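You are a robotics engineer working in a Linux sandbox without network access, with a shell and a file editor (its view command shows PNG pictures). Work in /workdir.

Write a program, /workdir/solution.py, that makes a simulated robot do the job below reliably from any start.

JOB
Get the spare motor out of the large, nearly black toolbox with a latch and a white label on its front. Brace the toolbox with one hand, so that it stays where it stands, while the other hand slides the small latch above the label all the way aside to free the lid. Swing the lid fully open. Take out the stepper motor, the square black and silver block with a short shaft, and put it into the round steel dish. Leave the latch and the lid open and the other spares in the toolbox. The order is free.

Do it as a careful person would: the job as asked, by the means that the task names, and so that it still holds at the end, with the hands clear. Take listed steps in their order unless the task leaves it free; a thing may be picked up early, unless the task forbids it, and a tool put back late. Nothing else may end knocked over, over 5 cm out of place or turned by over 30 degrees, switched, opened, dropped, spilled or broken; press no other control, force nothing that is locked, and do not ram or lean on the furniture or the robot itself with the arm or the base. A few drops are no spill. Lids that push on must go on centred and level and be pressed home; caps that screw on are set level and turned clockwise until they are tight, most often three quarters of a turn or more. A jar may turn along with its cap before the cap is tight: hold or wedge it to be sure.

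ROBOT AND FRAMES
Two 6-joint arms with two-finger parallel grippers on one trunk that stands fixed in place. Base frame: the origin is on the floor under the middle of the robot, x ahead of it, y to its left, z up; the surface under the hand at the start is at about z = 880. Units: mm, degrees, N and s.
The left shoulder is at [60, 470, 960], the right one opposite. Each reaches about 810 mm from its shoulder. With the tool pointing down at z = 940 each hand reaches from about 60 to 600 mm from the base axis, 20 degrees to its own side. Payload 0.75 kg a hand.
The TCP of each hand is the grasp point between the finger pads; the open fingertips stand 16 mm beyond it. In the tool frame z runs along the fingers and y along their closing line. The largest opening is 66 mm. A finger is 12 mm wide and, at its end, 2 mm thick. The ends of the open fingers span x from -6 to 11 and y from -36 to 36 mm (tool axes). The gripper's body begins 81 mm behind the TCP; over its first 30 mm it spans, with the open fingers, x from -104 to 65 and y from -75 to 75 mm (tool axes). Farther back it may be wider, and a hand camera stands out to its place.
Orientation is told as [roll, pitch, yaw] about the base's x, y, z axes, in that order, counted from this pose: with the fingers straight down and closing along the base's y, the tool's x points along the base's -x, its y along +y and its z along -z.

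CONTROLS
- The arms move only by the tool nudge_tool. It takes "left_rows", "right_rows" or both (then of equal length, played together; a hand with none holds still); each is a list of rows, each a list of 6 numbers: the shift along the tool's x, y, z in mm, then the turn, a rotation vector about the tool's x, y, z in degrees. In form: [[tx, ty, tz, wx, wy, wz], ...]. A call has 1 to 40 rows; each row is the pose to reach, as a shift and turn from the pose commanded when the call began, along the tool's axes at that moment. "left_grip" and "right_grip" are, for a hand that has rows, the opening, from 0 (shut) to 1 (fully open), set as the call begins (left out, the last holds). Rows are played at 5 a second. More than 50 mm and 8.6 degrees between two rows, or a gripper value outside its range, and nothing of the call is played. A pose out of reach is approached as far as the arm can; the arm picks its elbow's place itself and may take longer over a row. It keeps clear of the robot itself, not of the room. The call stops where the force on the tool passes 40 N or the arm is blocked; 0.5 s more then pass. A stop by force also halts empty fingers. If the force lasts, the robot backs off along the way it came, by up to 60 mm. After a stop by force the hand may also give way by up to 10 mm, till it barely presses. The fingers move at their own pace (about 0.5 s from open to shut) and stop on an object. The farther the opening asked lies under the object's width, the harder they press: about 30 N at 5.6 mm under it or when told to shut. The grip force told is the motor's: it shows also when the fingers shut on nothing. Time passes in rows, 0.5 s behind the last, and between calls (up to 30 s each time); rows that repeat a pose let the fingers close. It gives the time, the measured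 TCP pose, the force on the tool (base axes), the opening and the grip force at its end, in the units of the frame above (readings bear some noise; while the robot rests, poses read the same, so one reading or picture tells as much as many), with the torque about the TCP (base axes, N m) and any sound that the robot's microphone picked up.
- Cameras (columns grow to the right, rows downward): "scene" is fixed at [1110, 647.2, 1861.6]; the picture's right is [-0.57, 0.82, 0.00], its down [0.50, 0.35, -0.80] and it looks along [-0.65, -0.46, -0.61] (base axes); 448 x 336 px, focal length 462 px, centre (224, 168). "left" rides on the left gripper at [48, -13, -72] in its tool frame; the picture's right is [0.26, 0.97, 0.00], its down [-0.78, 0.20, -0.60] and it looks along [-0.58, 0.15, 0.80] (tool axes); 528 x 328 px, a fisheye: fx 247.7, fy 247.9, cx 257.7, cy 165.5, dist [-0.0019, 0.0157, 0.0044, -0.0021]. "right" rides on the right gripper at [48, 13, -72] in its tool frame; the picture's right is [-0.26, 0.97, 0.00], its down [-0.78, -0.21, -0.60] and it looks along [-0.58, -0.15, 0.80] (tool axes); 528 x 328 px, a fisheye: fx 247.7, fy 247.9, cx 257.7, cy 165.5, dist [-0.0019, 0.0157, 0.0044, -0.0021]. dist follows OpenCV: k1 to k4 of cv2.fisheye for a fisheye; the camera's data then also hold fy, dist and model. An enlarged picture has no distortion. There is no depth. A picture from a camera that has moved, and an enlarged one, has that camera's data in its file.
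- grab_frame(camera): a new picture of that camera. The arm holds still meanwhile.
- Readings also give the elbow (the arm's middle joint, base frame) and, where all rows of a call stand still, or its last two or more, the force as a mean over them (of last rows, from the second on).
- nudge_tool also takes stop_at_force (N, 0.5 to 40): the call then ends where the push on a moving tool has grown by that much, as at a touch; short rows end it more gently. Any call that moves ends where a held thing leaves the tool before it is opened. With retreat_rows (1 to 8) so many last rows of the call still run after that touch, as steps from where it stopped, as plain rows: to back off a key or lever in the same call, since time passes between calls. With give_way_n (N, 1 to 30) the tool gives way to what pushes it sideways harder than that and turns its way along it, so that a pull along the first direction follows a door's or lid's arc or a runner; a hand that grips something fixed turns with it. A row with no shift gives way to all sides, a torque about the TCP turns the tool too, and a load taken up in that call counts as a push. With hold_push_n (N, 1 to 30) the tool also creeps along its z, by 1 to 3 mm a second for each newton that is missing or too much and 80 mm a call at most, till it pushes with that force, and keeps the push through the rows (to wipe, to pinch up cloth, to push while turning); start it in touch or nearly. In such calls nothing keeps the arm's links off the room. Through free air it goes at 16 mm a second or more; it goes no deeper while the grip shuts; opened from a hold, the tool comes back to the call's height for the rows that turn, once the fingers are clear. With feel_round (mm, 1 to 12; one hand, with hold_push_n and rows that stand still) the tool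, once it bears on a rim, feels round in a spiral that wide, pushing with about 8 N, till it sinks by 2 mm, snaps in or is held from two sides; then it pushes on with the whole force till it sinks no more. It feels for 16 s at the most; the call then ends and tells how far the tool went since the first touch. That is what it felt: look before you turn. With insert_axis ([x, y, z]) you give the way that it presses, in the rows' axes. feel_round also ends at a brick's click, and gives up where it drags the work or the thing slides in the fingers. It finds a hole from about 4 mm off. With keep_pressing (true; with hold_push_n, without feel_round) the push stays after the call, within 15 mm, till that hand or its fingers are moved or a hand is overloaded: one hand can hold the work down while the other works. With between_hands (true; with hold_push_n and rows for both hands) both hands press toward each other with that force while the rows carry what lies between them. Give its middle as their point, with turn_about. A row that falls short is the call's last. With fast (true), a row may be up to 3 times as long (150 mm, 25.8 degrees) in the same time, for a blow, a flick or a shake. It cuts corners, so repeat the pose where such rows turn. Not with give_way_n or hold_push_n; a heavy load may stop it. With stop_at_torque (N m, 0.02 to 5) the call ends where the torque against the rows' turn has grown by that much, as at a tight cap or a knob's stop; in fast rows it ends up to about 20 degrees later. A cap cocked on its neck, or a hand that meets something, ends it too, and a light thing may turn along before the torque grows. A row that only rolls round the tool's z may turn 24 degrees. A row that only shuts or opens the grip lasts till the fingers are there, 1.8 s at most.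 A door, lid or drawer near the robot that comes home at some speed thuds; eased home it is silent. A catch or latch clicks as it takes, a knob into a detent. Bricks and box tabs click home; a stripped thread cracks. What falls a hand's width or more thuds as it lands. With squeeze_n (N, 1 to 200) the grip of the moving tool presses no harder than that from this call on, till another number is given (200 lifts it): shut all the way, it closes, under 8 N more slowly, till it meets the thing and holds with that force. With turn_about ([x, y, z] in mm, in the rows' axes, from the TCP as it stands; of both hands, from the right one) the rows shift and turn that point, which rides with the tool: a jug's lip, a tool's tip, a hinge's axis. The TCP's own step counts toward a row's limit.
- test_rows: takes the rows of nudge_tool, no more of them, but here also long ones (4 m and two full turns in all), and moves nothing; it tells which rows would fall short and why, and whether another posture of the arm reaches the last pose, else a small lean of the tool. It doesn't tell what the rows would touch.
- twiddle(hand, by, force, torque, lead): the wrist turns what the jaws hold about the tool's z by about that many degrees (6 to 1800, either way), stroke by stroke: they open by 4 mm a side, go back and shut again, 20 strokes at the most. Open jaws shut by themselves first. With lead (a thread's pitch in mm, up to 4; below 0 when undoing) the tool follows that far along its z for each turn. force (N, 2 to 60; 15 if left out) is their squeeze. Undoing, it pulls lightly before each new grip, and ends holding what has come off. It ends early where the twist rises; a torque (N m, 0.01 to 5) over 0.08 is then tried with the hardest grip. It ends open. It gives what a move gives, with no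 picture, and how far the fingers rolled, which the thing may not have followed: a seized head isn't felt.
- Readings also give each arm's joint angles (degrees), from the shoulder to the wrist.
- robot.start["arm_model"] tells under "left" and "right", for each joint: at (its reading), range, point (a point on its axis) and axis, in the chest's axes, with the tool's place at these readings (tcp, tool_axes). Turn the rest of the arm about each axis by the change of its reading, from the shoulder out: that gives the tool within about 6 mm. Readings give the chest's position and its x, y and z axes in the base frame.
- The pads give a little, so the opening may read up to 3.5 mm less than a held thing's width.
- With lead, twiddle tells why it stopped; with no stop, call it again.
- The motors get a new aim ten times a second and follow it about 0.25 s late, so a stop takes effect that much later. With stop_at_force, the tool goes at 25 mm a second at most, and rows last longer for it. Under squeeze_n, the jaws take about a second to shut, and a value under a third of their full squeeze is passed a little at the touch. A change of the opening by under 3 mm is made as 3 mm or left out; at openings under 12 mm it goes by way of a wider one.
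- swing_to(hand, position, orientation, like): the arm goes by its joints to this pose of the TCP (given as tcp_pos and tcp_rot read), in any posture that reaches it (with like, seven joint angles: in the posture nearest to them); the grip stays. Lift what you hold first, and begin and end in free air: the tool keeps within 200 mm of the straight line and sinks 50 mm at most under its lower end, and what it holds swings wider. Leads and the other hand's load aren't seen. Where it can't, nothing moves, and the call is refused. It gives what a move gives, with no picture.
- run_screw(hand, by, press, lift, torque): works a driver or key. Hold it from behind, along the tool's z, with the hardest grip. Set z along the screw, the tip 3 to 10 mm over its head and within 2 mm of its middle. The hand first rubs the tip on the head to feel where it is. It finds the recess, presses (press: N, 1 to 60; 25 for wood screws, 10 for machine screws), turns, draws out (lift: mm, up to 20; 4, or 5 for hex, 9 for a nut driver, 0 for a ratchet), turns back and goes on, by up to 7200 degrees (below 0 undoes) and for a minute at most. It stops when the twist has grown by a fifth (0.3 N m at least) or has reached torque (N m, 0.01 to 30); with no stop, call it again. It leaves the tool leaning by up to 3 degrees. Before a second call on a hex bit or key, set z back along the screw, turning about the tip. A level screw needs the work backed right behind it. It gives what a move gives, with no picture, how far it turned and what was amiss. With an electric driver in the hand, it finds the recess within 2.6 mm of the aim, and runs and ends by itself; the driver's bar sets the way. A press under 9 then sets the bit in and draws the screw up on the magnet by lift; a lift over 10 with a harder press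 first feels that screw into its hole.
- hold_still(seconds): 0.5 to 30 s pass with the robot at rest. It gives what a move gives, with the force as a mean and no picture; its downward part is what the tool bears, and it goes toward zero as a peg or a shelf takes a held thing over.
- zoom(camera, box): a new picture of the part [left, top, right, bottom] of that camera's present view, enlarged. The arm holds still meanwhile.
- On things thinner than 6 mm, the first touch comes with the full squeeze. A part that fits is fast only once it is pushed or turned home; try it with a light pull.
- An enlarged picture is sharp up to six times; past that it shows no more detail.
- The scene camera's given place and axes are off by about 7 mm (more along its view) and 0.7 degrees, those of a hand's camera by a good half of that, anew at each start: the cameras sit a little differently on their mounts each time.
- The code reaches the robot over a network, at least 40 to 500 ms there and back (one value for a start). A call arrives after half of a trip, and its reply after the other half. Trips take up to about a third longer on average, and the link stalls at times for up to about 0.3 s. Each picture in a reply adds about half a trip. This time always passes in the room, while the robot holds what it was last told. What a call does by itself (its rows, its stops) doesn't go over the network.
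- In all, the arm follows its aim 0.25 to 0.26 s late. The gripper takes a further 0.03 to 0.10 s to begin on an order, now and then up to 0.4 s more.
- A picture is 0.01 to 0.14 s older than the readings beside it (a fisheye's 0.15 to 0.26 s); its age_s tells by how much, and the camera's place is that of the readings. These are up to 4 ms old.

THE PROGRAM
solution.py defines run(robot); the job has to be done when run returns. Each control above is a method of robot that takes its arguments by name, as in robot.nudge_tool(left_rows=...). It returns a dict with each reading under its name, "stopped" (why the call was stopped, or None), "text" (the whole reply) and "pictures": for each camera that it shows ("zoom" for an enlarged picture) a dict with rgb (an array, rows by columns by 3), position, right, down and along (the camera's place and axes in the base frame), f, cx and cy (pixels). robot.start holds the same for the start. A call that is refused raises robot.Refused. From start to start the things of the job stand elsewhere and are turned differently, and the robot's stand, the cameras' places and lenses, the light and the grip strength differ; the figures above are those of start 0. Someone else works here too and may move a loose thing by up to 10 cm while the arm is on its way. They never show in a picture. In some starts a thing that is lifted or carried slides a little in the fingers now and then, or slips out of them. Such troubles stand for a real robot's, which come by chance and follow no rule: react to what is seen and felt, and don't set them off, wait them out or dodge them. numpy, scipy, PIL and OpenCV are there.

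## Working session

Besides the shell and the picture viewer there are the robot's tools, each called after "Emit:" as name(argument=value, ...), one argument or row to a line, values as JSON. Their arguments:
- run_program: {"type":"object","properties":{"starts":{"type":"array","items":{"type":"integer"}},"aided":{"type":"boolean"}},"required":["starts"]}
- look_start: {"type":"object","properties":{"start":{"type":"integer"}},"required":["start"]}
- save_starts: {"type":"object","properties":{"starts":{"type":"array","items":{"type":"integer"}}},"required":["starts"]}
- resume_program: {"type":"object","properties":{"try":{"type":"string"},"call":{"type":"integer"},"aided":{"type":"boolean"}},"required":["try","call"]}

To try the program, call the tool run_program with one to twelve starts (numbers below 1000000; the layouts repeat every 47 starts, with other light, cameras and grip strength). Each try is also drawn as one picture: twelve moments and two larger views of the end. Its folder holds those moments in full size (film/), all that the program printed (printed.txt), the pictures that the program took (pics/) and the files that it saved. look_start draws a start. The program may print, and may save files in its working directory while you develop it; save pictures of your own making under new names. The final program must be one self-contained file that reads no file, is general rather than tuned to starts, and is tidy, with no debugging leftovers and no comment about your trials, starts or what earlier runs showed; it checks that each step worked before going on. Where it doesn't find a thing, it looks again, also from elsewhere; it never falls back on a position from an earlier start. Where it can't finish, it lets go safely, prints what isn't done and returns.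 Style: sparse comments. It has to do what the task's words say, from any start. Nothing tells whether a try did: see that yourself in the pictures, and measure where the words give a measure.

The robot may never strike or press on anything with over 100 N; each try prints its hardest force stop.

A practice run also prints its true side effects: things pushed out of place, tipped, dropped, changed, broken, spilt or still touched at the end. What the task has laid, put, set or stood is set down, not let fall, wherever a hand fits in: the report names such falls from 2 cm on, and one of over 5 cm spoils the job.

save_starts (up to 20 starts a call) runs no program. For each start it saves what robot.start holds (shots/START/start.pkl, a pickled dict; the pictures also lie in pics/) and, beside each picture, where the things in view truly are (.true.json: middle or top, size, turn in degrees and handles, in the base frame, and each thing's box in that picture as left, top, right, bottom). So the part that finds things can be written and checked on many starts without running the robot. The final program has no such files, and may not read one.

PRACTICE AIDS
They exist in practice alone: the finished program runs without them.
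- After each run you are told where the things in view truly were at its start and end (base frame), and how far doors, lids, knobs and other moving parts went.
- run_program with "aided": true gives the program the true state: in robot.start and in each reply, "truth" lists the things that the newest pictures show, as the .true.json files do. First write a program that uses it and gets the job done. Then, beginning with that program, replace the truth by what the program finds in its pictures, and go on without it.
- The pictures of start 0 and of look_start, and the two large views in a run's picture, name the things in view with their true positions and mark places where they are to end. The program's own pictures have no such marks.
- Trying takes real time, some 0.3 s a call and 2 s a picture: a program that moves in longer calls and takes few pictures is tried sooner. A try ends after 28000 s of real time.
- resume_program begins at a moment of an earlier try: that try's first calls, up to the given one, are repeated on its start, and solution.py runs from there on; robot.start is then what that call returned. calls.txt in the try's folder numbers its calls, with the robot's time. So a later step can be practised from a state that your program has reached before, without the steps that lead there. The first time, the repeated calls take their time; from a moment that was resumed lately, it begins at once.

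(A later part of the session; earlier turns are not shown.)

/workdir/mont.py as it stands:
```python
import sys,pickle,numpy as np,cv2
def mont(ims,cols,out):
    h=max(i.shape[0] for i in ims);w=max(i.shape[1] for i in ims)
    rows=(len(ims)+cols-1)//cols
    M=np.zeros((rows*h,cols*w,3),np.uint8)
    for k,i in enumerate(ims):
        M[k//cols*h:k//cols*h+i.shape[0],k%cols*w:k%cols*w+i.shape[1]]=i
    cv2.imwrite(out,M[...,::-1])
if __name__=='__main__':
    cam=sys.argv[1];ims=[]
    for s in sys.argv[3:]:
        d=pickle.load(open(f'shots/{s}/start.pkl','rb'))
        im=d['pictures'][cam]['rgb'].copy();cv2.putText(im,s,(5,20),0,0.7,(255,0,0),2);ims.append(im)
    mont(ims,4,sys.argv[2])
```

```bash
cd /workdir; sed -n 1,250p src/g_job.py
```

```text
# ---------------------------------------------------------------- the bench

BOX_LOOKOUTS = ((250, 270, 45), (200, 340, 30), (250, 230, 62), (330, 330, 50))  # camera x, y to its own side, azimuth
DISH_LOOKOUTS = ((220, 340, 0), (200, 230, 30), (330, 330, 50))


def tight(room, least, ample):
    return math.inf if room < least else 4 * max(0.0, (ample - room) / (ample - least)) ** 2


def least_costly(options, extra):
    """Of (cost, plan) pairs, the one whose cost and further cost, dearer to reckon, sum least."""
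    best = (math.inf, None)
    for cost, plan in sorted(options, key=lambda option: option[0]):
        if cost >= best[0]:
            break
        best = min(best, (cost + extra(plan), plan), key=lambda option: option[0])
    return best


class Bench:
    """Both hands, and what is known of the things before them."""

    def __init__(self, robot):
        self.robot = robot
        self.hands = self.right, self.left = Hand(robot, "right"), Hand(robot, "left")
        self.right.partner, self.left.partner = self.left, self.right
        self.box = self.dish = None
        self.lid, self.setbacks, self.views = 0.0, 0, []
        self.chance = np.random.default_rng(0)
        self.retreat = None

    def box_blocks(self, hollow=False):
        if self.box is None:
            return []
        return [*(block(self.box, *part) for part in (*(WALLS if hollow else [BODY]), FITTINGS)), block(self.box @ lid_pose(self.lid), *LID)]

    def dish_blocks(self):
        if self.dish is None:
            return []
        r = DISH_RADIUS
        return [block(self.dish @ pose(turn(a * Z)), (-r, -r / 2, 0), (r, r / 2, DISH_HEIGHT)) for a in (0, 45, 90, 135)]

    def around(self):
        return [PRINTER, *self.dish_blocks()]

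    def obstacles(self, hand):
        return self.box_blocks() + self.around() + hand.partner.blocks()

    def shaken(self, options):
        """After setbacks the costs are shaken, so that another way gets its turn."""
        return [(cost + 0.7 * max(0, self.setbacks - 1) * self.chance.random(), plan) for cost, plan in options]

    def cheapest(self, options, extra, what):
        cost, plan = least_costly(self.shaken(options), extra)
        if DEBUG: print('plan', what, round(cost, 1))
        if plan is None:
            raise Failed(f"found no way {what}")
        return plan

    def go(self, hand, target, pace=40.0):
        goal = hand.posture(target)
        if goal is None:
            raise Failed(f"the {hand.name} hand cannot reach")
        hand.travel(goal, self.obstacles(hand), pace)

    def withdraw(self):
        """Take a hand that is close to things out again, by the way noted for it."""
        if self.retreat:
            hand, poses = self.retreat
            self.retreat = None
            hand.move(*poses, pace=8, load=0)

    def park(self, hand):
        if not len(hand.cargo):
            hand.opening = OPEN
        if np.abs(hand.q - PARKED).max() > 5:
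            hand.travel(PARKED, self.obstacles(hand))

    def look(self, hand, points, margin):
        view = hand.look(points, margin)
        hand.partner.hide_from(view)
        return view

    def scene_view(self):
        reply = self.robot.grab_frame(camera="scene")
        view = View(reply["pictures"]["scene"], camera_pose(reply["pictures"]["scene"]))
        for hand in self.hands:
            hand.hide_from(view)
        if DEBUG: keep(None, view, reply)
        return view

    def anchor(self, hand, view, known, seen):
        """Take the hand's true pose from where it sees a thing whose pose is known."""
        tool = known @ inv(seen) @ hand.tool
        far, angle = gap(tool, hand.reading)
        if DEBUG: print('  anchor', hand.name, (tool - hand.tool)[:3, 3].round(1), rotvec(tool[:3, :3] @ hand.tool[:3, :3].T).round(1), round(far), round(angle))
        if far > 60 or angle > 14:
            raise Lost("a thing is no longer where it was")
        hand.locate(tool)
        view.camera = hand.tool @ hand.camera

    def calibrate(self, hand):
        for change in (0, 22, -22):
            if not hand.calibrated:
                if change:
                    hand.travel(PARKED + (change, 0, 0, 0, 0, 0), self.obstacles(hand))
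                hand.calibrate()

    # ---- finding the toolbox and the dish

    def look_out(self, x, y, azimuth):
        for hand in self.hands:
            hand.locate(hand.reading)
            self.go(hand, placed(aimed(azimuth * hand.side, 62), hand.camera[:3, 3], (x, 30 - y * hand.side, 1300)))
        views = [(hand.look_around(), hand) for hand in self.hands]
        self.views += [view for view, _ in views]
        return views

    def sight_box(self, view, hand, lids):
        """The toolbox as one camera has it: the view, and for each lid angle the fit's quality, pose and evidence."""
        if self.box is None or lids == [0]:
            places, yaws = BENCH, range(0, 180, 8)
        else:
            places, yaws = near(self.box, 150), yaw_of(self.box) + np.arange(-40, 41, 8)
        fits = [find_box(view, lid, places, yaws) for lid in lids]
        quality, box = max(fits, key=lambda fit: fit[0])
        if quality > 0.45 and hand:
            view = self.look(hand, apply(box, box_corners(max(lids))), 0.15)
            fits = [max(fit_box(view, box, lid), find_box(view, lid, near(box, 48), yaw_of(box) + np.arange(-8, 9, 8)),
                        key=lambda fit: fit[0]) for lid in lids]
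        if DEBUG: print('  sight', hand and hand.name, [round(float(v[0]), 2) for v in fits], [round(box_evidence(view, v[1], l)) for v, l in zip(fits, lids) if v[0]], box is not None and (box[:3, 3].round().tolist(), round(yaw_of(box))))
        return view, {lid: (quality, box, box_evidence(view, box, lid) if quality else 0) for lid, (quality, box) in zip(lids, fits)}

    def settle_box(self, sightings, lids):
        lid = max(lids, key=lambda lid: sum(max(fits[lid][2], 0) for _, fits in sightings) + 25 * (lid in (0, LID_OPEN)))
        quality, best, _ = max((fits[lid] for _, fits in sightings), key=lambda fit: fit[0])
        if quality < 0.62:
            return False
        boxes, weights, label = [], [], 0.0
        for view, fits in sightings:
            quality, box, _ = fits[lid]
            if quality > 0.58 and gap(box, best)[0] < 80 and abs(wrap(yaw_of(box) - yaw_of(best), 180)) < 15:
                box = box if box[:3, 0] @ best[:3, 0] > 0 else box @ REVERSED
                label += label_evidence(view, box) - label_evidence(view, box @ REVERSED)
                boxes.append(levelled(view, box))
                weights.append(quality - 0.5)
        box = boxes[0]
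        for k in range(1, len(boxes)):
            box = blend(box, boxes[k], weights[k] / sum(weights[:k + 1]))
        if DEBUG: print('  label', round(label, 1), len(boxes), 'lid', lid)
        if lids == [0] and abs(label) < 0.3:
            return False
        self.box, self.lid = box @ REVERSED if lids == [0] and label < 0 else box, lid
        return True

    def sight_dish(self, view, hand):
        quality, dish = find_dish(view, BENCH[distances(BENCH, self.box_blocks()) > 45])
        if quality > 0.3 and hand:
            view = self.look(hand, apply(dish, circle(DISH_RADIUS, DISH_HEIGHT, 8)[:, 0]), 0.5)
            view.hide(apply(self.box, corners(BODY[0], LID[1])))
            quality, dish = find_dish(view, near(dish, 40, 6))
        if DEBUG: print('  dish', hand and hand.name, round(quality, 2), dish is not None and dish[:3, 3].round())
        return quality, dish

    def settle_dish(self, sightings, least):
        quality, dish = max(sightings, key=lambda fit: fit[0])
        if quality > least:
            self.dish = flat_pose(*np.mean([d[:2, 3] for q, d in sightings if q > least - 0.1 and gap(d, dish)[0] < 70], 0), 0)
        return quality > least

    def survey(self, lids):
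        """Find the toolbox, with its lid at one of these angles, and the dish."""
        self.views = []
        for lookout in BOX_LOOKOUTS:
            views = self.look_out(*lookout)
            sightings = [self.sight_box(view, hand, lids) for view, hand in views]
            if self.settle_box(sightings, lids) or self.settle_box(sightings + [self.sight_box(self.scene_view(), None, lids)], lids):
                break
        else:
            raise Failed("did not find the toolbox")
        dishes = [self.sight_dish(view, hand) for view, hand in views]
        for lookout in DISH_LOOKOUTS:
            if self.settle_dish(dishes, 0.68):
                return
            dishes += [self.sight_dish(view, hand) for view, hand in self.look_out(*lookout)]
        if not self.settle_dish(dishes + [self.sight_dish(self.scene_view(), None)], 0.5):
            raise Failed("did not find the dish")

    def viewpoint(self, hands, points, eyes):
        """A hand and its pose from which these points show; eyes are (cost, place of the camera)."""
        options = []
        for hand, (cost, eye) in itertools.product(hands, eyes):
            for aside, dip, roll in itertools.product((-40, 0, 40), (30, 45, 60, 75, 90), range(-135, 136, 45)):
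                T = placed(aimed(hand.bearing(eye) + aside, dip, roll), hand.camera[:3, 3], eye)
                effort = hand.effort([T])
                if effort < math.inf:
                    options.append((cost + effort + tight(hand.sees(T, points), 2, 30) + (roll / 150) ** 2 + (aside / 80) ** 2, (hand, T)))
        things = self.box_blocks() + self.around()
        return self.cheapest(options, lambda plan: tight(plan[0].room([plan[1]], things), 35, 70), "to get a view")


# ---------------------------------------------------------------- latch and lid

LATCH_TIP = np.array([-1.3, OPEN / 2, TIP_Z])
LATCH_LINE = np.array([0, -72.0, 85.0])
BRACE_FORCE = 28.0
BRACE_STANCES = {(58, 0): 0.6, (66, 0): 0.0, (74, 0): 0.0,  # dip and roll: cost
                 **{(dip, roll): cost for dip, cost in ((12, 3.0), (20, 1.8), (28, 0.8), (36, 0.4), (45, 0.2)) for roll in (-90, 90)}}
OVERLOAD = 37.0


def lowest_tip(R):
    """The opening and the point of the tool to press with: both tips together, or the back of the lower one.
    The fingers' narrow sides are slippery."""
    if abs(R[2, 1]) < 0.1:
        return 0.0, TIP
    return OPEN, TIP - np.sign(R[2, 1]) * (OPEN / 2 + 1) * Y


class Brace:
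    """A hand that presses on the lid and meets a push from the side."""

    def __init__(self, hand, tip):
        self.hand, self.tip, self.rest = hand, tip, hand.q
        self.press, self.counter = BRACE_FORCE, np.zeros(6)

    def give(self, force):
        return self.hand.give(self.rest, self.tip) @ force

    def bear_down(self):
        """Press harder in steps, and less hard after a force stop."""
        self.counter = np.zeros(6)
        while True:
            try:
                for part in (0.3, 0.55, 0.8, 1):
                    self.hand.hold(self.rest, self.give(-part * self.press * Z))
                    self.rest = self.hand.q if part == 0.3 else self.rest
                break
            except Stopped:
                self.press -= 3
                if self.press < 12:
                    raise
        if DEBUG: print('   bear', round(self.press), self.hand.force, self.drift().round(1), true_box())
        self.rest = self.hand.q

    def drift(self):
        return apply(self.hand.fk(self.hand.q), self.tip) - apply(self.hand.fk(self.rest), self.tip)
```

```bash
cd /workdir; sed -n 251,481p src/g_job.py
```

```text
    def holds(self):
        drift = self.drift()
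        return drift[2] > -4 and np.linalg.norm(drift) < 14

    def meet(self, push, direction):
        """Push back with the soft joints; shoulder and elbow are stiff enough."""
        force = np.clip(0.4 * push + 0.7 * max(0.0, self.drift() @ direction - 0.7), 0, 12) * (push > 0)
        counter = self.give(-force * direction) * (1, 0, 0, 1, 0, 1)
        if np.linalg.norm(self.hand.levers(self.rest, self.tip).T @ np.radians(counter - self.counter)) > 0.002:
            self.counter = counter
            self.hand.hold(self.rest, self.give(-self.press * Z) + counter)


class Opener(Bench):
    def __init__(self, robot):
        super().__init__(robot)
        self.unlatched = self.lid_touched = False

    def at(self, R, tool_point, box_point):
        return self.box @ placed(R, tool_point, box_point)

    def facing(self, R, box_point, distance, aside=0.0):
        """A pose that has this point of the toolbox in the camera's free field."""
        return self.at(R, np.array([48 - 0.24 * distance, aside, distance - 72]), box_point)

    def fix_on_label(self, hand, margin=0.35):
        view = hand.look(apply(self.box, np.r_[LABEL, corners((-14, -74, 73), (40, -63, 96))]), margin)
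        seen = find_label(view, self.box)
        if seen is None:
            raise Lost("the label is not where it was")
        self.anchor(hand, view, self.box, seen)
        return view

    def fix_on_outline(self, hand):
        view = self.look(hand, apply(self.box, box_corners(self.lid)), 0.25)
        quality, seen = find_box(view, self.lid, near(self.box, 60, 10), yaw_of(self.box) + np.arange(-12, 13, 4))
        if DEBUG: print('  outline', round(quality, 2))
        if quality < 0.5:
            raise Lost("the toolbox is not where it was")
        self.anchor(hand, view, self.box, seen)
        return view

    # ---- latch

    def on_latch(self, R, x, out=0.0):
        return self.at(R, LATCH_TIP, LATCH_LINE + (x, -out, 0))

    def latch_poses(self, R):
        return [self.facing(R, (5, -63, 48), 215), self.facing(R, (12, -66, 60), 150), self.on_latch(R, -24, 6), self.on_latch(R, 27)]

    def brace_poses(self, stance, spot):
        R = aimed(*stance)
        on_lid = [self.at(R, lowest_tip(R)[1], spot + off) for off in (30 * Z - 30 * R[:, 2], 0, -12 * Z)]
        lookout = aimed(stance[0], np.clip(stance[1], 28, 42), stance[2] or -90)
        return [self.facing(lookout, (spot[0] / 3, 0, 70), 280, -140 * np.sign(lookout[2, 1])), *on_lid]

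    def brace_options(self, hand):
        options = []
        for x, y in itertools.product((-99, -87, -72, -50, -25, 0, 25, 50, 72, 87, 99), (-42, -22, 0, 25, 46)):
            spot = np.array([x, y, LID[1][2]])
            straight = hand.bearing(apply(self.box, spot)) - yaw_of(self.box)
            overhang = max(0.0, 290 - apply(self.box, spot)[0])
            for aside, (dip, roll) in itertools.product((-32, -16, 0, 16, 32), BRACE_STANCES):
                stance = (straight + aside, dip, roll)
                cost = (x / 74) ** 6 + ((y + 60) / 30) ** 2 + (aside / 45) ** 2 + BRACE_STANCES[dip, roll] + (overhang / 15) ** 2
                options.append((cost + hand.effort(self.brace_poses(stance, spot)), (stance, spot)))
        return [option for option in options if option[0] < math.inf]

    def plan_brace(self, hand, R, options):
        helper = hand.partner
        busy = self.around() + [b for T in self.latch_poses(R) for b in hand.blocks(hand.posture(T))]

        def crowding(plan):
            poses, opening = self.brace_poses(*plan), lowest_tip(aimed(*plan[0]))[0]
            cost = 0.0
            for T, things, behind, least, ample in ((poses[2], busy, None, 18, 45), (poses[2], self.box_blocks(), 60, 5, 18)):
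                cost += tight(helper.room([T], things, opening, behind), least, ample) if cost < math.inf else 0
            return cost + (tight(helper.room(poses[:2], busy, OPEN), 18, 35) if cost < math.inf else 0)

        return least_costly(options, crowding)

    def plan_latch(self):
        braces = {hand: self.shaken(self.brace_options(hand)) for hand in self.hands}
        floor = {hand: min((cost for cost, _ in braces[hand]), default=math.inf) for hand in self.hands}
        options, chosen, along = [], {}, self.box[:3, 0]
        for hand, azimuth, dip in itertools.product(self.hands, range(22, 87, 7), (12, 18, 25, 31, 37, 44)):
            R = aimed(azimuth, dip)
            cost = hand.effort(self.latch_poses(R)) + ((azimuth - 78) / 20) ** 2 + ((dip - 37) / 14) ** 2
            if cost < math.inf:
                reading = np.linalg.norm(hand.drag(hand.posture(self.on_latch(R, 24)), along) + 10 * along)
                options.append((cost + (max(0.0, reading - 27) / 4) ** 2 + floor[hand.partner], (hand, azimuth, dip)))

        def further(plan):
            hand, R = plan[0], aimed(*plan[1:])
            cost = tight(hand.room(self.latch_poses(R), self.around(), OPEN), 6, 35)
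            if cost == math.inf or len(chosen) >= 8 and any(chosen.values()):
                return math.inf
            more, chosen[plan] = self.plan_brace(hand, R, braces[hand.partner])
            return cost + more - floor[hand.partner]

        plan = self.cheapest(options, further, "to the latch with the toolbox braced")
        return plan[0], aimed(*plan[1:]), *chosen[plan]

    def push_latch(self, hand, R, brace, offset):
        """Push the thumb ridge in short steps, harder as needed, until the latch is at its end; the bracing hand pushes back."""
        along, start = self.box[:3, 0], offset - RIDGE_HALF
        hand.move(self.on_latch(R, start - 23, 16))
        hand.settle(self.on_latch(R, start - 21, 6), 2.0, 6)
        for back in (17, 13, 9):
            hand.move(self.on_latch(R, start - back, 5.5), pace=5)
        idle = hand.felt(LATCH_TIP, along)
        hand.move(self.on_latch(R, start - 6, 1), pace=2, load=0)
        softness = 1000 * np.radians(hand.give(hand.q, LATCH_TIP) @ along) @ hand.levers(hand.q, LATCH_TIP) @ along
        step = np.clip(1.8 * softness, 1.1, 2.2)
        place, push, sliding, stuck = apply(inv(self.box) @ hand.tool, LATCH_TIP), 0.0, [], 0
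        if DEBUG: print('  latch start', place.round(1), round(idle, 1), round(softness, 2))
        for _ in range(70):
            hand.move(self.on_latch(R, place[0] + step), pace=20, load=hand.give(hand.q, LATCH_TIP) @ along * (push + 0.3))
            before, place = place, apply(inv(self.box) @ hand.tool, LATCH_TIP)
            push = max(0.1, hand.felt(LATCH_TIP, along) - idle)
            if not brace.holds() or place[0] < start - 18:
                break
            brace.meet(push, along)
            if DEBUG: print('   latch %.1f %.1f %.1f F%.1f r%.0f' % (*place, push, np.linalg.norm(hand.force)), 'brace %.1f %.1f %.1f' % tuple(brace.drift() @ self.box[:3, :3]), 'c%.1f p%.0f r%.0f' % (brace.counter[0], brace.press, np.linalg.norm(brace.hand.force)), true_box())
            stuck = stuck + 1 if place[0] - before[0] < 0.4 * step else 0
            if not stuck and place[0] > start + 5:
                sliding.append(push)
            beyond = place[0] - brace.drift() @ along - (LATCH_TRAVEL - RIDGE_HALF)
            home = stuck and push > np.median(sliding or [math.inf]) + (5 if beyond < -2.5 else 2.5 if stuck == 1 else 1.2)
            if home or beyond > 6 or push > 26 or np.linalg.norm(hand.force) > OVERLOAD:
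                break
        for left in (0.6, 0.25):
            hand.move(self.on_latch(R, place[0] - 1), pace=20, load=hand.give(hand.q, LATCH_TIP) @ along * push * left)
            brace.meet(push * left * (left > 0.5), along)

    def slide_latch(self):
        hand, R, stance, spot = self.plan_latch()
        helper = hand.partner
        if DEBUG: stage('latch'); print('latch', hand.name, describe(R), 'brace', np.round(stance), spot)
        far, close = self.latch_poses(R)[:2]
        lookout, above, on_lid, _ = self.brace_poses(stance, spot)
        self.go(helper, lookout)
        self.go(hand, far)
        self.fix_on_label(hand, 0.6)
        self.fix_on_outline(helper)
        hand.move(close)
        self.fix_on_label(hand)
        helper.opening, tip = lowest_tip(aimed(*stance))
        self.go(helper, above, 25)
        try:
            if not helper.touch_down(on_lid, 20):
                raise Lost("the bracing hand did not meet the lid")
            brace = Brace(helper, tip)
            brace.bear_down()
            for pushes_left in range(4, -1, -1):
                offset = latch_offset(self.fix_on_label(hand), self.box)
                if DEBUG: print('  offset', offset, true_box()); stage('latched')
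                if offset > LATCH_TRAVEL - 1.3 or not pushes_left:
                    break
                try:
                    self.push_latch(hand, R, brace, offset)
                except Stopped:
                    brace.press -= 2
                    brace.bear_down()
                x = apply(inv(self.box) @ hand.tool, LATCH_TIP)[0]
                hand.move(self.on_latch(R, x - 7, 4), self.on_latch(R, x - 14, 25), pace=6)
                if not brace.holds():
                    raise Lost("the bracing hand slipped")
                brace.meet(0.0, X)
                hand.move(close)
        finally:
            helper.hold(helper.q)
            helper.move(shifted(helper.tool, 12 * (Z - helper.tool[:3, 2])), above, pace=10)
            hand.move(far)
        self.park(helper)
        if offset < LATCH_TRAVEL - 2.5:
            raise Failed("the latch is not all the way aside")
        self.unlatched = True

    # ---- lid

    def under_lid(self, R, angle, lid_point):
        """A pose with the lower fingertip, by its corner nearest to the toolbox, at a point of the lid."""
        tip = np.array([TIP_X + 5 * np.clip(R[1, 0] / 0.15, -1, 1), -np.sign(R[2, 1]) * OPEN / 2, TIP_Z])
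        return self.at(R, tip, apply(lid_pose(angle), lid_point))

    def lid_poses(self, R, x):
        aside, label = -np.sign(R[2, 1]) * OPEN / 2, LABEL.mean(0)
        return [self.facing(R, label, 235, 1.6 * aside), self.facing(R, label, 180, 1.2 * aside), self.under_lid(R, 0, (x, -64, 82)),
                *(self.under_lid(R, angle, (x, -45, z)) for angle, z in ((22, 78), (60, 88), (LID_OPEN + 2, 88)))]

    def plan_lid(self):
        options = []
        for hand, azimuth, dip, roll, x in itertools.product(self.hands, range(34, 147, 8), (8, 14, 20, 26), (-90, 90), (-48, -60, -72)):
            R = aimed(azimuth, dip, roll)
            cost = hand.effort(self.lid_poses(R, x)) + ((azimuth - 90) / 30) ** 2 + ((dip - 18) / 10) ** 2 + ((x + 56) / 20) ** 2
            options.append((cost, (hand, R, x)))
        return self.cheapest(options, lambda plan: tight(plan[0].room(self.lid_poses(*plan[1:])[:3], self.around(), OPEN), 8, 30),
                             "to the lid's lip")

    def open_lid(self):
        """Raise the lid by its lip, then reach under it and push it over to its stop."""
        hand, R, x = self.plan_lid()
        if DEBUG: stage('lid'); print('lid', hand.name, describe(R), x)
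        far, close = self.lid_poses(R, x)[:2]
        self.park(hand.partner)
        self.go(hand, far)
        self.fix_on_label(hand, 0.6)
        hand.move(close)
        self.fix_on_label(hand)

        def at(angle, y, z):
            return self.under_lid(R, angle, (x, y, z))

        start, self.lid_touched = max(self.lid - 6, 0), True
        try:
            hand.move(at(start, -92, 82))
            if start < 20:
                hand.settle(at(start, -73, 82), pace=8)
                hand.settle(at(start, -64, 82), pace=4)
                hand.move(*[at(angle, -64, 90) for angle in np.arange(start, 25, 2)], pace=4, load=0)
                hand.move(at(24, -66, 76), pace=6)
                start = 22
            hand.move(at(start, -45, 78), pace=6)
            hand.move(*[at(angle, -45, 88) for angle in np.arange(start + 2, 90, 3)], pace=7)
            hand.move(*[at(angle, -45, 88) for angle in (90, 92, 94, LID_OPEN, LID_OPEN + 2.5)], pace=3, load=0)
            if DEBUG: print('   lid end', apply(inv(self.box @ lid_pose(96)) @ hand.tool @ inv(at(96, -45, 88)) @ self.box @ lid_pose(96), (x, -45, 88)).round(1))
            self.lid = LID_OPEN
        finally:
            hand.move(shifted(hand.tool, -20 * self.box[:3, 1]), shifted(hand.tool, -70 * self.box[:3, 1]), pace=10)
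```

```bash
cd /workdir; cat src/h_fetch.py src/i_main.py src/x1.py src/x2.py
```

```text
# ---------------------------------------------------------------- the motor's way to the dish

PINCH = np.array([2.5, 0, TIP_Z - 7])
SHAFT_GRIPS = ((1.0, 22.0, 12.0), (1.8, 16.0, 13.0), (3.0, 15.0, 15.5))  # cost, opening, height over the face
BODY_OPENING = 58.0


class Grasp:
    """A way to take the motor. The fingers close level but for the cant, which the motor will follow."""

    def __init__(self, hand, motor, opening, point, azimuth, dip, roll, cant=0):
        self.hand, self.opening, self.dip, self.roll = hand, opening, dip, roll
        R = aimed(azimuth, dip, roll)
        self.pose = placed(R @ turn(cant * X), PINCH, point)
        self.held = inv(placed(R, PINCH, point)) @ motor

    def set_downs(self, place):
        """(cost, pose) of ways to stand the motor at this place."""
        for aside, lean in itertools.product((0, -25, 25, -55, 55), (0, 8, -8, -15, -22)):
            R = aimed(self.hand.bearing(place) + aside, self.dip + lean, self.roll)
            T = placed(R, apply(self.held, MOTOR_MIDDLE), place + (18 + 0.25 * abs(lean)) * Z)
            yield self.hand.effort([T, shifted(T, 30 * Z)]) + (lean / 9) ** 2 + (aside / 120) ** 2, T

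    def raised(self, T, shift):
        T = shifted(T, shift)
        return self.hand.eased(T, apply(T @ self.held, MOTOR_MIDDLE))


class Fetcher(Opener):
    def __init__(self, robot):
        super().__init__(robot)
        self.motor = self.grasp = self.trace = None
        self.laid = False

    def middle(self):
        return apply(self.motor, MOTOR_MIDDLE)

    def in_box(self):
        return bool(distances([self.middle()], [block(self.box, *BODY)])[0] < 0)

    def in_dish(self):
        return np.linalg.norm((self.middle() - self.dish[:3, 3])[:2]) < DISH_RADIUS - 18

    # ---- finding it

    def floor(self, places):
        """The places, dropped onto the table or the floor of the toolbox or the dish."""
        places = np.array(places, float) * (1, 1, 0) + TABLE * Z
        boxed = distances(places + 44 * Z, [block(self.box, *BODY)]) < 0
        dished = np.linalg.norm(places - self.dish[:3, 3], axis=1) < DISH_RADIUS
        return places + (FLOOR * boxed + DISH_FLOOR * dished)[:, None] * Z

    def sight_motor(self, view, around, reach):
        places = near(pose(p=around), reach, 3)
        places = places[np.abs(distances(places + 44 * Z, [block(self.box, *BODY)]) + 1) > 12]
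        quality, motor = find_motor(view, self.floor(places), [] if self.motor is None else [self.motor])
        if DEBUG: print('  motor', round(quality, 2), apply(inv(self.box), motor[:3, 3]).round(1), round(wrap(yaw_of(motor) - yaw_of(self.box), 90)))
        if quality < 0.6:
            raise Lost("the motor is not where it was")
        return motor

    def stand_motor(self, view, seen):
        height = self.floor([seen[:3, 3]])[0, 2] + 36
        self.motor = flat_pose(*view.on_level(view.project(seen[:3, 3]), height)[:2], yaw_of(seen), height)

    def look_into_box(self, x):
        points = apply(self.box, corners((x - 54, -60, 40), (x + 54, 64, 40)))
        eyes = [((dx / 70) ** 2 + (y / 70) ** 2 + ((z - 290) / 100) ** 2, apply(self.box, (x + dx, y, z)))
                for dx, y, z in grid((-50, 0, 50), (-80, -40, 0), (250, 310))]
        hand, T = self.viewpoint(self.hands, points, eyes)
        self.park(hand.partner)
        self.go(hand, T)
        self.fix_on_outline(hand)
        view = self.look(hand, points, 0.2)
        seen = self.sight_motor(view, apply(self.box, (x, 0, 0)), 85)
        rise = (TABLE + FLOOR + 36 - seen[2, 3]) * Z
        view.camera, seen = shifted(view.camera, rise), shifted(seen, rise)
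        quality, box = fit_body(view, self.box, self.lid, seen[:3, 3])
        if DEBUG: print('  body', round(quality, 2), apply(inv(box), seen[:3, 3]).round(1))
        seen = self.box @ inv(box) @ seen if quality > 0.7 else seen
        self.motor = flat_pose(*seen[:2, 3], yaw_of(seen), TABLE + FLOOR + 36)

    def look_at_table(self, around, reach):
        points = near(pose(p=around), reach / 2, reach / 2) + 20 * Z
        eyes = [((x * x + y * y) / 120 ** 2, np.r_[around[:2], TABLE] + (x, y, 290)) for x, y in grid((-120, -60, 0), (-120, -60, 0, 60, 120))]
        hand, T = self.viewpoint(self.hands, points, eyes)
        self.park(hand.partner)
        self.go(hand, T)
        if np.linalg.norm((around - self.dish[:3, 3])[:2]) < DISH_RADIUS + 30:
            self.fix_on_dish(hand)
        view = self.look(hand, points, 0.6)
        self.stand_motor(view, self.sight_motor(view, around, reach))

    def seek(self):
        """Look for the motor where it was last, then in the toolbox and farther around."""
        if DEBUG: stage('seek')
        looks = [(self.look_into_box, x) for x in (-58, 55)]
        if self.trace is not None:
            inside = distances([np.r_[self.trace[:2], TABLE + 44]], [block(self.box, *BODY)])[0] < 0
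            looks.insert(2 * inside, (self.look_at_table, self.trace, 110))
            looks += [(self.look_at_table, self.trace + 130 * heading(a), 110) for a in range(0, 360, 72)]
        for look, *where in looks:
            try:
                return look(*where)
            except Stopped:
                raise
            except Failed:
                continue
        raise Lost("did not find the motor")

    # ---- planning

    def grasps(self, hand):
        """(cost, grasp) by the shaft or by the body."""
        straight = hand.bearing(self.middle())
        for dip, roll in itertools.product(range(90, 44, -5), (0, 180)):
            lean = ((90 - dip) / 32) ** 2
            for azimuth in yaw_of(self.motor) + np.arange(0, 360, 90):
                yield lean, Grasp(hand, self.motor, BODY_OPENING, self.middle(), azimuth, dip, roll)
            for (cost, opening, height), aside, cant in itertools.product(SHAFT_GRIPS, range(-90, 91, 10), (0, -6, 6, -12, 12)):
                point = apply(self.motor, height * Z)
                yield lean + cost + (cant / 9) ** 2, Grasp(hand, self.motor, opening, point, straight + aside, dip, roll, cant)

    def over_motor(self, grasp, height):
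        """A pose for looking at the motor, with the fingertips about so far above its face."""
        distance, face = 88 + height / -grasp.pose[2, 2], self.motor[:3, 3]
        return grasp.hand.eased(placed(grasp.pose[:3, :3], np.array([48 - 0.24 * distance, 0, distance - 72]), face), face)

    def pick_poses(self, grasp):
        """Two poses to look from, the last before the grasp, and those of the lift."""
        T, inward = grasp.pose, np.zeros(3)
        if self.in_box():
            inward = np.r_[0.3 * (apply(self.box, (math.copysign(58, apply(inv(self.box), self.middle())[0]), 0, 0)) - self.middle())[:2], 0]
        return [self.over_motor(grasp, 125), self.over_motor(grasp, 70), shifted(T, -28 * T[:3, 2]),
                shifted(T, 16 * Z), grasp.raised(T, 45 * Z + inward), grasp.raised(T, 80 * Z + inward), grasp.raised(T, 112 * Z + inward)]

    def dish_spots(self):
        return [(0, self.dish[:3, 3] + DISH_FLOOR * Z)]

    def bare_spots(self):
        """(cost, place) of bare spots on the table that the left hand reaches."""
        spots = grid(np.arange(280, 560, 30), np.arange(-200, 370, 30), [TABLE])
        patch = near(pose(), 55, 11) - TABLE * Z
        wood = np.max([view.at(view.woody, spots[:, None] + patch, 0) for view in self.views], 0).mean(1)
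        room = distances(spots + 20 * Z, self.box_blocks() + self.around())
        far = np.linalg.norm((spots - self.left.shoulder)[:, :2], axis=1)
        costs = [tight(r, 55, 130) + 30 * (1 - w) + (max(0, f - 540) / 70) ** 2 for w, r, f in zip(wood, room, far)]
        return [(cost, spot) for cost, spot in zip(costs, spots) if cost < 9]

    def plan_put(self, grasp, places):
        hand, things = grasp.hand, grown(self.box_blocks() + self.around(), 15)
        options = [(cost + more, T) for cost, place in places for more, T in grasp.set_downs(place)]

        def further(T):
            return tight(hand.room([T], things, grasp.opening, behind=55), 3, 30) + 0.1 * hand.effort([T, *(grasp.raised(T, z * Z) for z in (50, 85))])

        return self.cheapest(options, further, "to set the motor down")

    def plan_pick(self):
        spots = [(cost + 2.5, spot) for cost, spot in self.bare_spots()]
        things = self.box_blocks(hollow=True) + self.around()
        if not self.in_box():
            things = grown(things, 12)
        face = apply(self.motor, face_edges(5)[:, 0])
        onward = {}

        def further(grasp):
            hand = grasp.hand
            cost = tight(hand.room([grasp.pose], things, grasp.opening), 1, 10)
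            if cost == math.inf:
                return cost
            poses = self.pick_poses(grasp)
            if hand.effort(poses) == math.inf:
                return math.inf
            stance = (hand, grasp.dip, grasp.roll)
            if stance not in onward:
                places = self.dish_spots() + [(c, spot) for c, spot in spots if hand is self.right and np.linalg.norm(spot - hand.shoulder) < 760]
                onward[stance] = min(c + more for c, place in places for more, _ in grasp.set_downs(place))
            hidden = sum(weight * blocked((T @ hand.camera)[:3, 3], face, things, 1).mean() for T, weight in zip(poses, (0.3, 1)))
            return (cost + 0.5 * hand.effort(poses) + onward[stance] + 5 * hidden + gap(poses[1], grasp.pose)[1] / 12
                    + tight(hand.room(poses[2:], things, grasp.opening), 1, 6) + tight(hand.room(poses[:2], things, OPEN), 5, 18))

        options = [(cost + 0.5 * hand.effort([grasp.pose]), grasp) for hand in self.hands for cost, grasp in self.grasps(hand)]
        return self.cheapest(options, further, "to take the motor")

    # ---- taking and carrying it

    def fix_on_motor(self, hand, reach):
        view = self.look(hand, apply(self.motor, corners((-reach, -reach, 0), (reach, reach, 0))), 0.3)
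        eye = view.camera[:3, 3]
        for low, high in WALLS:
            if blocked(eye, apply(self.motor, 1.4 * face_edges(3)[:, 0]), [block(self.box, low, high)], 1).any():
                view.hide(apply(self.box, corners(low, high)), 2 * view.scale(self.middle()))
        seen = self.sight_motor(view, self.middle(), reach)
        twist = wrap(yaw_of(self.motor) - yaw_of(seen), 90)
        if DEBUG: print('  shift', (self.motor - seen)[:3, 3].round(1), round(twist, 1))
        if abs(twist) > 10:
            raise Lost("the motor is turned")
        hand.locate(placed(turn(twist * Z), seen[:3, 3], self.motor[:3, 3]) @ hand.tool)

    def pick(self):
        grasp = self.plan_pick()
        hand = grasp.hand
        if DEBUG: stage('pick'); print('pick', hand.name, grasp.opening, describe(grasp.pose[:3, :3]), round(hand.room([grasp.pose], self.box_blocks(True), grasp.opening), 1))
        far, close, before, *lift = self.pick_poses(grasp)
        self.park(hand.partner)
        self.go(hand, far)
        if self.in_box():
            with contextlib.suppress(Lost):
                self.fix_on_outline(hand)
        with contextlib.suppress(*[Lost] * self.in_box()):
            self.fix_on_motor(hand, 45)
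        hand.settle(close, 2.5, 10)
        self.fix_on_motor(hand, 27)
        hand.grip(grasp.opening)
        self.retreat = hand, [before, close]
        hand.settle(before, 1.2, 6)
        hand.settle(blend(before, grasp.pose, 0.6), 1.2, 4)
        hand.move(grasp.pose, pace=3, load=0)
        if DEBUG: print('  at grasp', (hand.tool - grasp.pose)[:3, 3].round(1))
        self.grasp, self.laid, hand.cargo = grasp, False, apply(grasp.held, MOTOR_HULL)
        hand.grip(0.0, 5)
        if DEBUG: print('  width', hand.width)
        self.check_hold()
        for k, T in enumerate(lift):
            self.retreat = hand, lift[k:]
            hand.move(T, pace=7, load=0)
        self.retreat = None

    def check_hold(self):
        hand = self.grasp.hand
        if hand.width < (25 if self.grasp.opening == BODY_OPENING else 1.0):
            raise Lost("the motor is not in the fingers")
        self.motor = hand.tool @ self.grasp.held
        self.trace = self.middle()

    def fix_on_dish(self, hand):
        view = self.look(hand, apply(self.dish, circle(DISH_RADIUS, DISH_HEIGHT, 8)[:, 0]), 0.45)
        view.hide(apply(self.box, corners(BODY[0], LID[1])))
        quality, seen = find_dish(view, near(self.dish, 130, 6))
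        if DEBUG: print('  dish', round(quality, 2), seen is not None and (seen - self.dish)[:3, 3].round())
        if quality < 0.35:
            raise Lost("the dish is not where it was")
        self.dish = flat_pose(*seen[:2, 3], 0)

    def set_down(self, target):
        hand = self.grasp.hand
        self.retreat = hand, [self.grasp.raised(target, 75 * Z)]
        hand.move(self.grasp.raised(target, 50 * Z), pace=8, load=0)
        self.check_hold()
        if not hand.touch_down(target, 25) or hand.tool[2, 3] > target[2, 3] + 20:
            raise Lost("the motor does not come to rest where it should")
        if DEBUG: print('  down', (hand.tool - target)[:3, 3].round(1), hand.width)
        self.check_hold()
        hand.hold(hand.q)
        self.laid = True
        back = shifted(hand.tool, -45 * hand.tool[:3, 2])
        self.retreat = hand, [back, hand.eased(shifted(back, 40 * Z), back[:3, 3])]
        self.let_go()
        self.withdraw()

    def let_go(self):
        hand, opening = self.grasp.hand, self.grasp.opening
        self.motor, self.grasp, hand.cargo = None, None, hand.cargo[:0]
        hand.grip(opening)

    def put(self):
        grasp, hand = self.grasp, self.grasp.hand
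        if DEBUG: stage('put')
        self.check_hold()
        try:
            target = self.plan_put(grasp, self.dish_spots())
        except Failed:
            target = self.plan_put(grasp, self.bare_spots())
            self.go(hand, grasp.raised(target, 85 * Z), 25)
        else:
            self.go(hand, grasp.raised(target, 85 * Z), 25)
            self.check_hold()
            self.fix_on_dish(hand)
            target = self.plan_put(grasp, self.dish_spots())
            self.go(hand, grasp.raised(target, 75 * Z), 15)
        if DEBUG: print('put', describe(target[:3, :3]), target[:3, 3].round())
        self.set_down(target)
        self.park(hand)


# ---------------------------------------------------------------- the job

LID_ANGLES = [LID_OPEN, 80, 62, 44, 22, 0]
SETBACKS, STEPS = 9, 45


class Job(Fetcher):
    def __init__(self, robot):
        super().__init__(robot)
        self.surveyed = False

    def undone(self):
        states = {"the latch is not aside": self.unlatched, "the lid is not fully open": self.lid == LID_OPEN,
                  "the motor is not in the dish": self.laid and self.motor is not None and self.in_dish()}
        return [text for text, done in states.items() if not done]

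    def step(self):
        if not self.surveyed:
            if DEBUG: stage('survey')
            for hand in self.hands:
                self.calibrate(hand)
            self.survey(LID_ANGLES if self.lid_touched else [0])
            self.unlatched &= self.lid > 0 or not self.lid_touched
            self.surveyed = True
            if DEBUG: check(self)
        elif not self.unlatched:
            self.slide_latch()
        elif self.lid < LID_OPEN:
            self.surveyed = False
            self.open_lid()
        elif self.grasp:
            self.put()
        elif self.motor is None:
            self.seek()
        else:
            self.pick()

    def recover(self):
        """Get clear of things, and forget what may have changed."""
        if self.grasp:
            hand = self.grasp.hand
            hand.hold(hand.q)
            try:
                self.check_hold()
            except Lost:
                self.trace = apply(hand.tool @ self.grasp.held, MOTOR_MIDDLE)
                self.let_go()
        self.withdraw()
        if not self.grasp:
            self.motor = None
        self.surveyed = False
        for hand in self.hands:
            self.park(hand)

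    def work(self):
        troubles = (Failed, self.robot.Refused)
        for _ in range(STEPS):
            if self.surveyed and not self.undone() or self.setbacks > SETBACKS:
                break
            try:
                self.step()
            except troubles as trouble:
                print("Setback:", trouble)
                self.setbacks += 1
                for _ in range(3):
                    with contextlib.suppress(*troubles):
                        self.recover()
                        break
        if self.grasp:
            with contextlib.suppress(*troubles):
                target = self.plan_put(self.grasp, self.bare_spots())
                self.go(self.grasp.hand, self.grasp.raised(target, 85 * Z), 25)
                self.set_down(target)
        for hand in self.hands:
            with contextlib.suppress(*troubles):
                self.park(hand)
        print("Not done: " + "; ".join(self.undone()) if self.undone() else "Done: the toolbox is open and the motor is in the dish.")


def run(robot):
    Job(robot).work()

DEBUG=True
LOG=[];KEPT=[];JOB=None;STAGE=['start']
np.set_printoptions(suppress=True,precision=2,linewidth=170)
def describe(R):
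    z=R[:,2];az=math.degrees(math.atan2(z[1],z[0]));dip=math.degrees(math.asin(np.clip(-z[2],-1,1)))
    return round(az),round(dip),round(rotvec(aimed(az,dip).T@R)[2])
TRUTH={};FIRST={}
def note(reply):
    for t in reply.get('truth') or []: TRUTH[t['name']]=t;FIRST.setdefault(t['name'],t)
def true_box():
    if 'spares case' not in TRUTH: return ''
    a,b=FIRST['spares case'],TRUTH['spares case'];d=turn(-a['yaw']*Z)@np.subtract(b['centre'],a['centre'])
    return 'T %.0f %.0f %.0f L%s'%(d[0],d[1],wrap(b['yaw']-a['yaw']),TRUTH.get('spares case latch',{}).get('now'))
def log(h,reply):
    note(reply)
    LOG.append((h.name,h.q,h.ik(h.aim,h.q),h.lead.copy(),h.force,reply[h.name+'_ft_torque'],reply['stopped']))
    if reply['stopped'] or 'short' in reply['text'] or reply.get('sound'): print('REPLY',h.name,reply['stopped'],reply.get('sound'),h.width,h.force)
def keep(h,view,reply):
    note(reply)
    KEPT.append(dict(stage=STAGE[0],hand=h.name if h else 'scene',pic=reply['pictures'].get('zoom') or reply['pictures']['scene'],camera=view.camera,hidden=view.hidden.copy(),tool=h.tool if h else None,reading=h.reading if h else None,width=h.width if h else None,truth=reply.get('truth'),box=JOB.box,dish=JOB.dish,lid=JOB.lid,qs=[k.q for k in JOB.hands]))
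def stage(s): STAGE[0]=s;print('==',s)
def dump():
    import pickle,zlib
    for k in KEPT:
        k['pic']=dict(k['pic']);k['pic']['rgb']=cv2.imencode('.png',np.asarray(k['pic']['rgb']))[1];k['hidden']=cv2.imencode('.png',k['hidden'])[1]
    pickle.dump(KEPT,open('kept.pkl','wb'));pickle.dump(LOG,open('log.pkl','wb'))
SETBACKS=4
def run(robot):
    import io,contextlib,traceback
    global JOB
    buf=io.StringIO()
    with contextlib.redirect_stdout(buf):
        try: JOB=Job(robot);JOB.work()
        except Exception as e: traceback.print_exc(file=buf);print(repr(e))
        finally: dump()
    s=buf.getvalue();open('out.txt','w').write(s);L=s.splitlines();print('|'.join([l[:60] for l in L[:-1] if l.startswith('Setback')]+L[-1:]))
def check(j):
    print('SURVEY box',j.box[:2,3].round(),round(yaw_of(j.box)),'dish',j.dish[:2,3].round(),'lid',j.lid)
```

```bash
cd /workdir; ls runs/029_start118 runs/029_start118/film; grep -n "== lid" runs/029_start118/out.txt | head -3; awk '/== lid/{c++} c==1' runs/029_start118/out.txt | head -50; cat sk.py; cat kept.py
```

```text
runs/029_start118:
calls.txt
film
film.png
kept.pkl
log.pkl
out.txt
pics
printed.txt
solution.py

runs/029_start118/film:
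00_0s.png
01_49s.png
02_83s.png
03_157s.png
04_225s.png
05_344s.png
06_485s.png
07_666s.png
08_868s.png
09_1067s.png
10_1247s.png
11_1431s.png
52:== lid
82:== lid
112:== lid
== lid
lid right (106, 20, -90) -60
  anchor right [-12.   -8.2   2. ] [ 3.4 -3.   1.6] 10 6
  anchor right [-0.7  5.7  0.6] [-0.2 -0.2 -0.1] 7 5
   settle [ 1.   1.8 -5.1]
   settle [ 0.2  0.  -1.5]
   settle [-0.6 -1.  -0.2]
   lid end [-59.4 -43.5  92.6]
== survey
  sight right [0.38, 0.39, 0.5, 0.46, 0.56, 0.67] [-92, -91, -12, 5, 30, 55] ([401.0, -137.0, 883.0], -132)
  sight left [0.44, 0.44, 0.44, 0.42, 0.59, 0.74] [5, 6, -5, -1, 20, 48] ([434.0, -132.0, 880.0], -132)
  label 0.9 2 lid 0
  dish right 0.87 [381. 370. 867.]
  dish left 0.78 [405. 366. 859.]
SURVEY box [ 417. -132.] -132 dish [393. 368.] lid 0
plan to the latch with the toolbox braced 3.1
== latch
latch left (85, 44, 0) brace [210.  36.  90.] [-25 -22 105]
  anchor left [-0.4  1.9 -5. ] [ 0.6 -1.1  3. ] 5 3
  outline 0.74
  anchor right [17.9 13.9  3.2] [-3.2  2.3  3.4] 23 5
  anchor left [3.3 1.8 2.1] [ 0.2 -0.1  0.2] 6 4
   touch 8 [-0.1  0.6  9. ]
   touch 4 [-0.2  0.8  9. ]
   touch 0 [0.4 1.  8.8]
   bear 28 [ 2.8 -2.4 24.9] [-0.1 -0.7 -1.1] T 0 0 0 L26.0
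  anchor left [ 0.5 -0.3  0.1] [0.  0.  0.2] 6 4
  offset 26.25 T 0 0 0 L26.0
== latched
plan to the lid's lip 0.5
import sys
exec(open('kept.py').read())
# usage: sk.py run:idx,idx ...   (no idx: list)
ims=[]
for a in sys.argv[1:]:
    f,_,ii=a.partition(':');K=kept('runs/'+f)
    if not ii:
        print(f,' '.join('%d:%s/%s'%(i,k['stage'][:4],k['hand'][0]) for i,k in enumerate(K[:90])));continue
    for i in map(int,ii.split(',')):
        k=K[i];v=k['view'];im=bright(v.rgb,g=.7);im[v.hidden>0]=im[v.hidden>0]*.75
        s=min(420/im.shape[1],300/im.shape[0]);im=cv2.resize(im,None,fx=s,fy=s,interpolation=cv2.INTER_AREA)
        cv2.putText(im,'%s %d %s'%(f[9:],i,k['hand'][0]),(3,14),0,.5,(255,255,0),1);ims.append(im)
if ims: mont(ims,3,'v/a.png')
import pickle,cv2,numpy as np,glob,re
exec(open('/workdir/solution.py').read())
DEBUG=False
def kept(folder):
    K=pickle.load(open(folder+'/kept.pkl','rb'))
    for k in K:
        k['pic']['rgb']=cv2.imdecode(k['pic']['rgb'],1);k['view']=View(k['pic'],k['camera']);k['view'].hidden=cv2.imdecode(k['hidden'],0)
        k['T']={t['name']:t for t in k['truth'] or []};k['folder']=folder
    return K
def bright(im,top=None,g=.6):
    im=np.asarray(im,np.float32);return np.ascontiguousarray((np.clip(im/(top or 255),0,1)**g*255).astype(np.uint8))
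def draw(im,view,pts,col=(255,0,0),s=1,r=1):
    for u in view.project(np.reshape(pts,(-1,3))):
        if np.abs(u).max()<5000: cv2.circle(im,tuple(((u+.5)*s*16-8).round().astype(int)),r*16,col,-1,cv2.LINE_AA,4)
    return im
from mont import mont
```

```bash
cd /workdir; sed -n 1,52p runs/029_start118/out.txt | grep -v "   latch " | head -60; cat runs/029_start118/printed.txt | cut -c1-1500 | tail -20
```

```text
== survey
calib right [-3.  -0.8  1.8] [1.   0.29]
calib right [-2.2  0.1  0. ] [1.   0.24]
calib right [-2.8 -0.9  2.4] [1. 1.]
calib left [-2.6  2.2  6.8] [0.95 1.  ]
  sight right [0.66] [56] ([404.0, -139.0, 883.0], 48)
  sight left [0.75] [50] ([436.0, -136.0, 880.0], 48)
  label -0.9 2 lid 0
  dish right 0.88 [382. 372. 865.]
  dish left 0.53 [401. 367. 866.]
SURVEY box [ 412. -137.] -132 dish [382. 372.] lid 0
plan to the latch with the toolbox braced 3.1
== latch
latch left (85, 44, 0) brace [210.  36.  90.] [-25 -22 105]
  anchor left [-3.8 -2.4 -5.2] [ 0.5 -1.   2.7] 7 3
  outline 0.53
  anchor right [ 7.  -0.3 -0.5] [-1.2  1.1  3.1] 7 3
  anchor left [2.4 2.3 2.3] [ 0.3 -0.   0.3] 3 3
   touch 8 [-0.6  0.6  7.3]
   touch 4 [-0.7 -0.   4.8]
   touch 0 [-0.1 -0.   4.3]
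   touch -4 [0.4 0.5 4.2]
   bear 28 [-1.8  2.8 18.1] [-0.3 -1.  -1.1] T -1 -1 0 L0.0
  anchor left [-0.2 -2.3 -0.2] [0.  0.1 0.2] 4 3
  offset -0.25 T -1 -1 0 L0.0
== latched
   settle [ 0.2  1.1 -0.1]
  latch start [ -8.3 -73.3  85. ] -0.0 2.56
  anchor left [1.1 1.1 0.2] [-0.1 -0.1 -0.4] 3 3
  offset 26.0 T 0 0 0 L26.0
== latched
plan to the lid's lip 0.5
== lid
Not done: the motor is not in the dish
```

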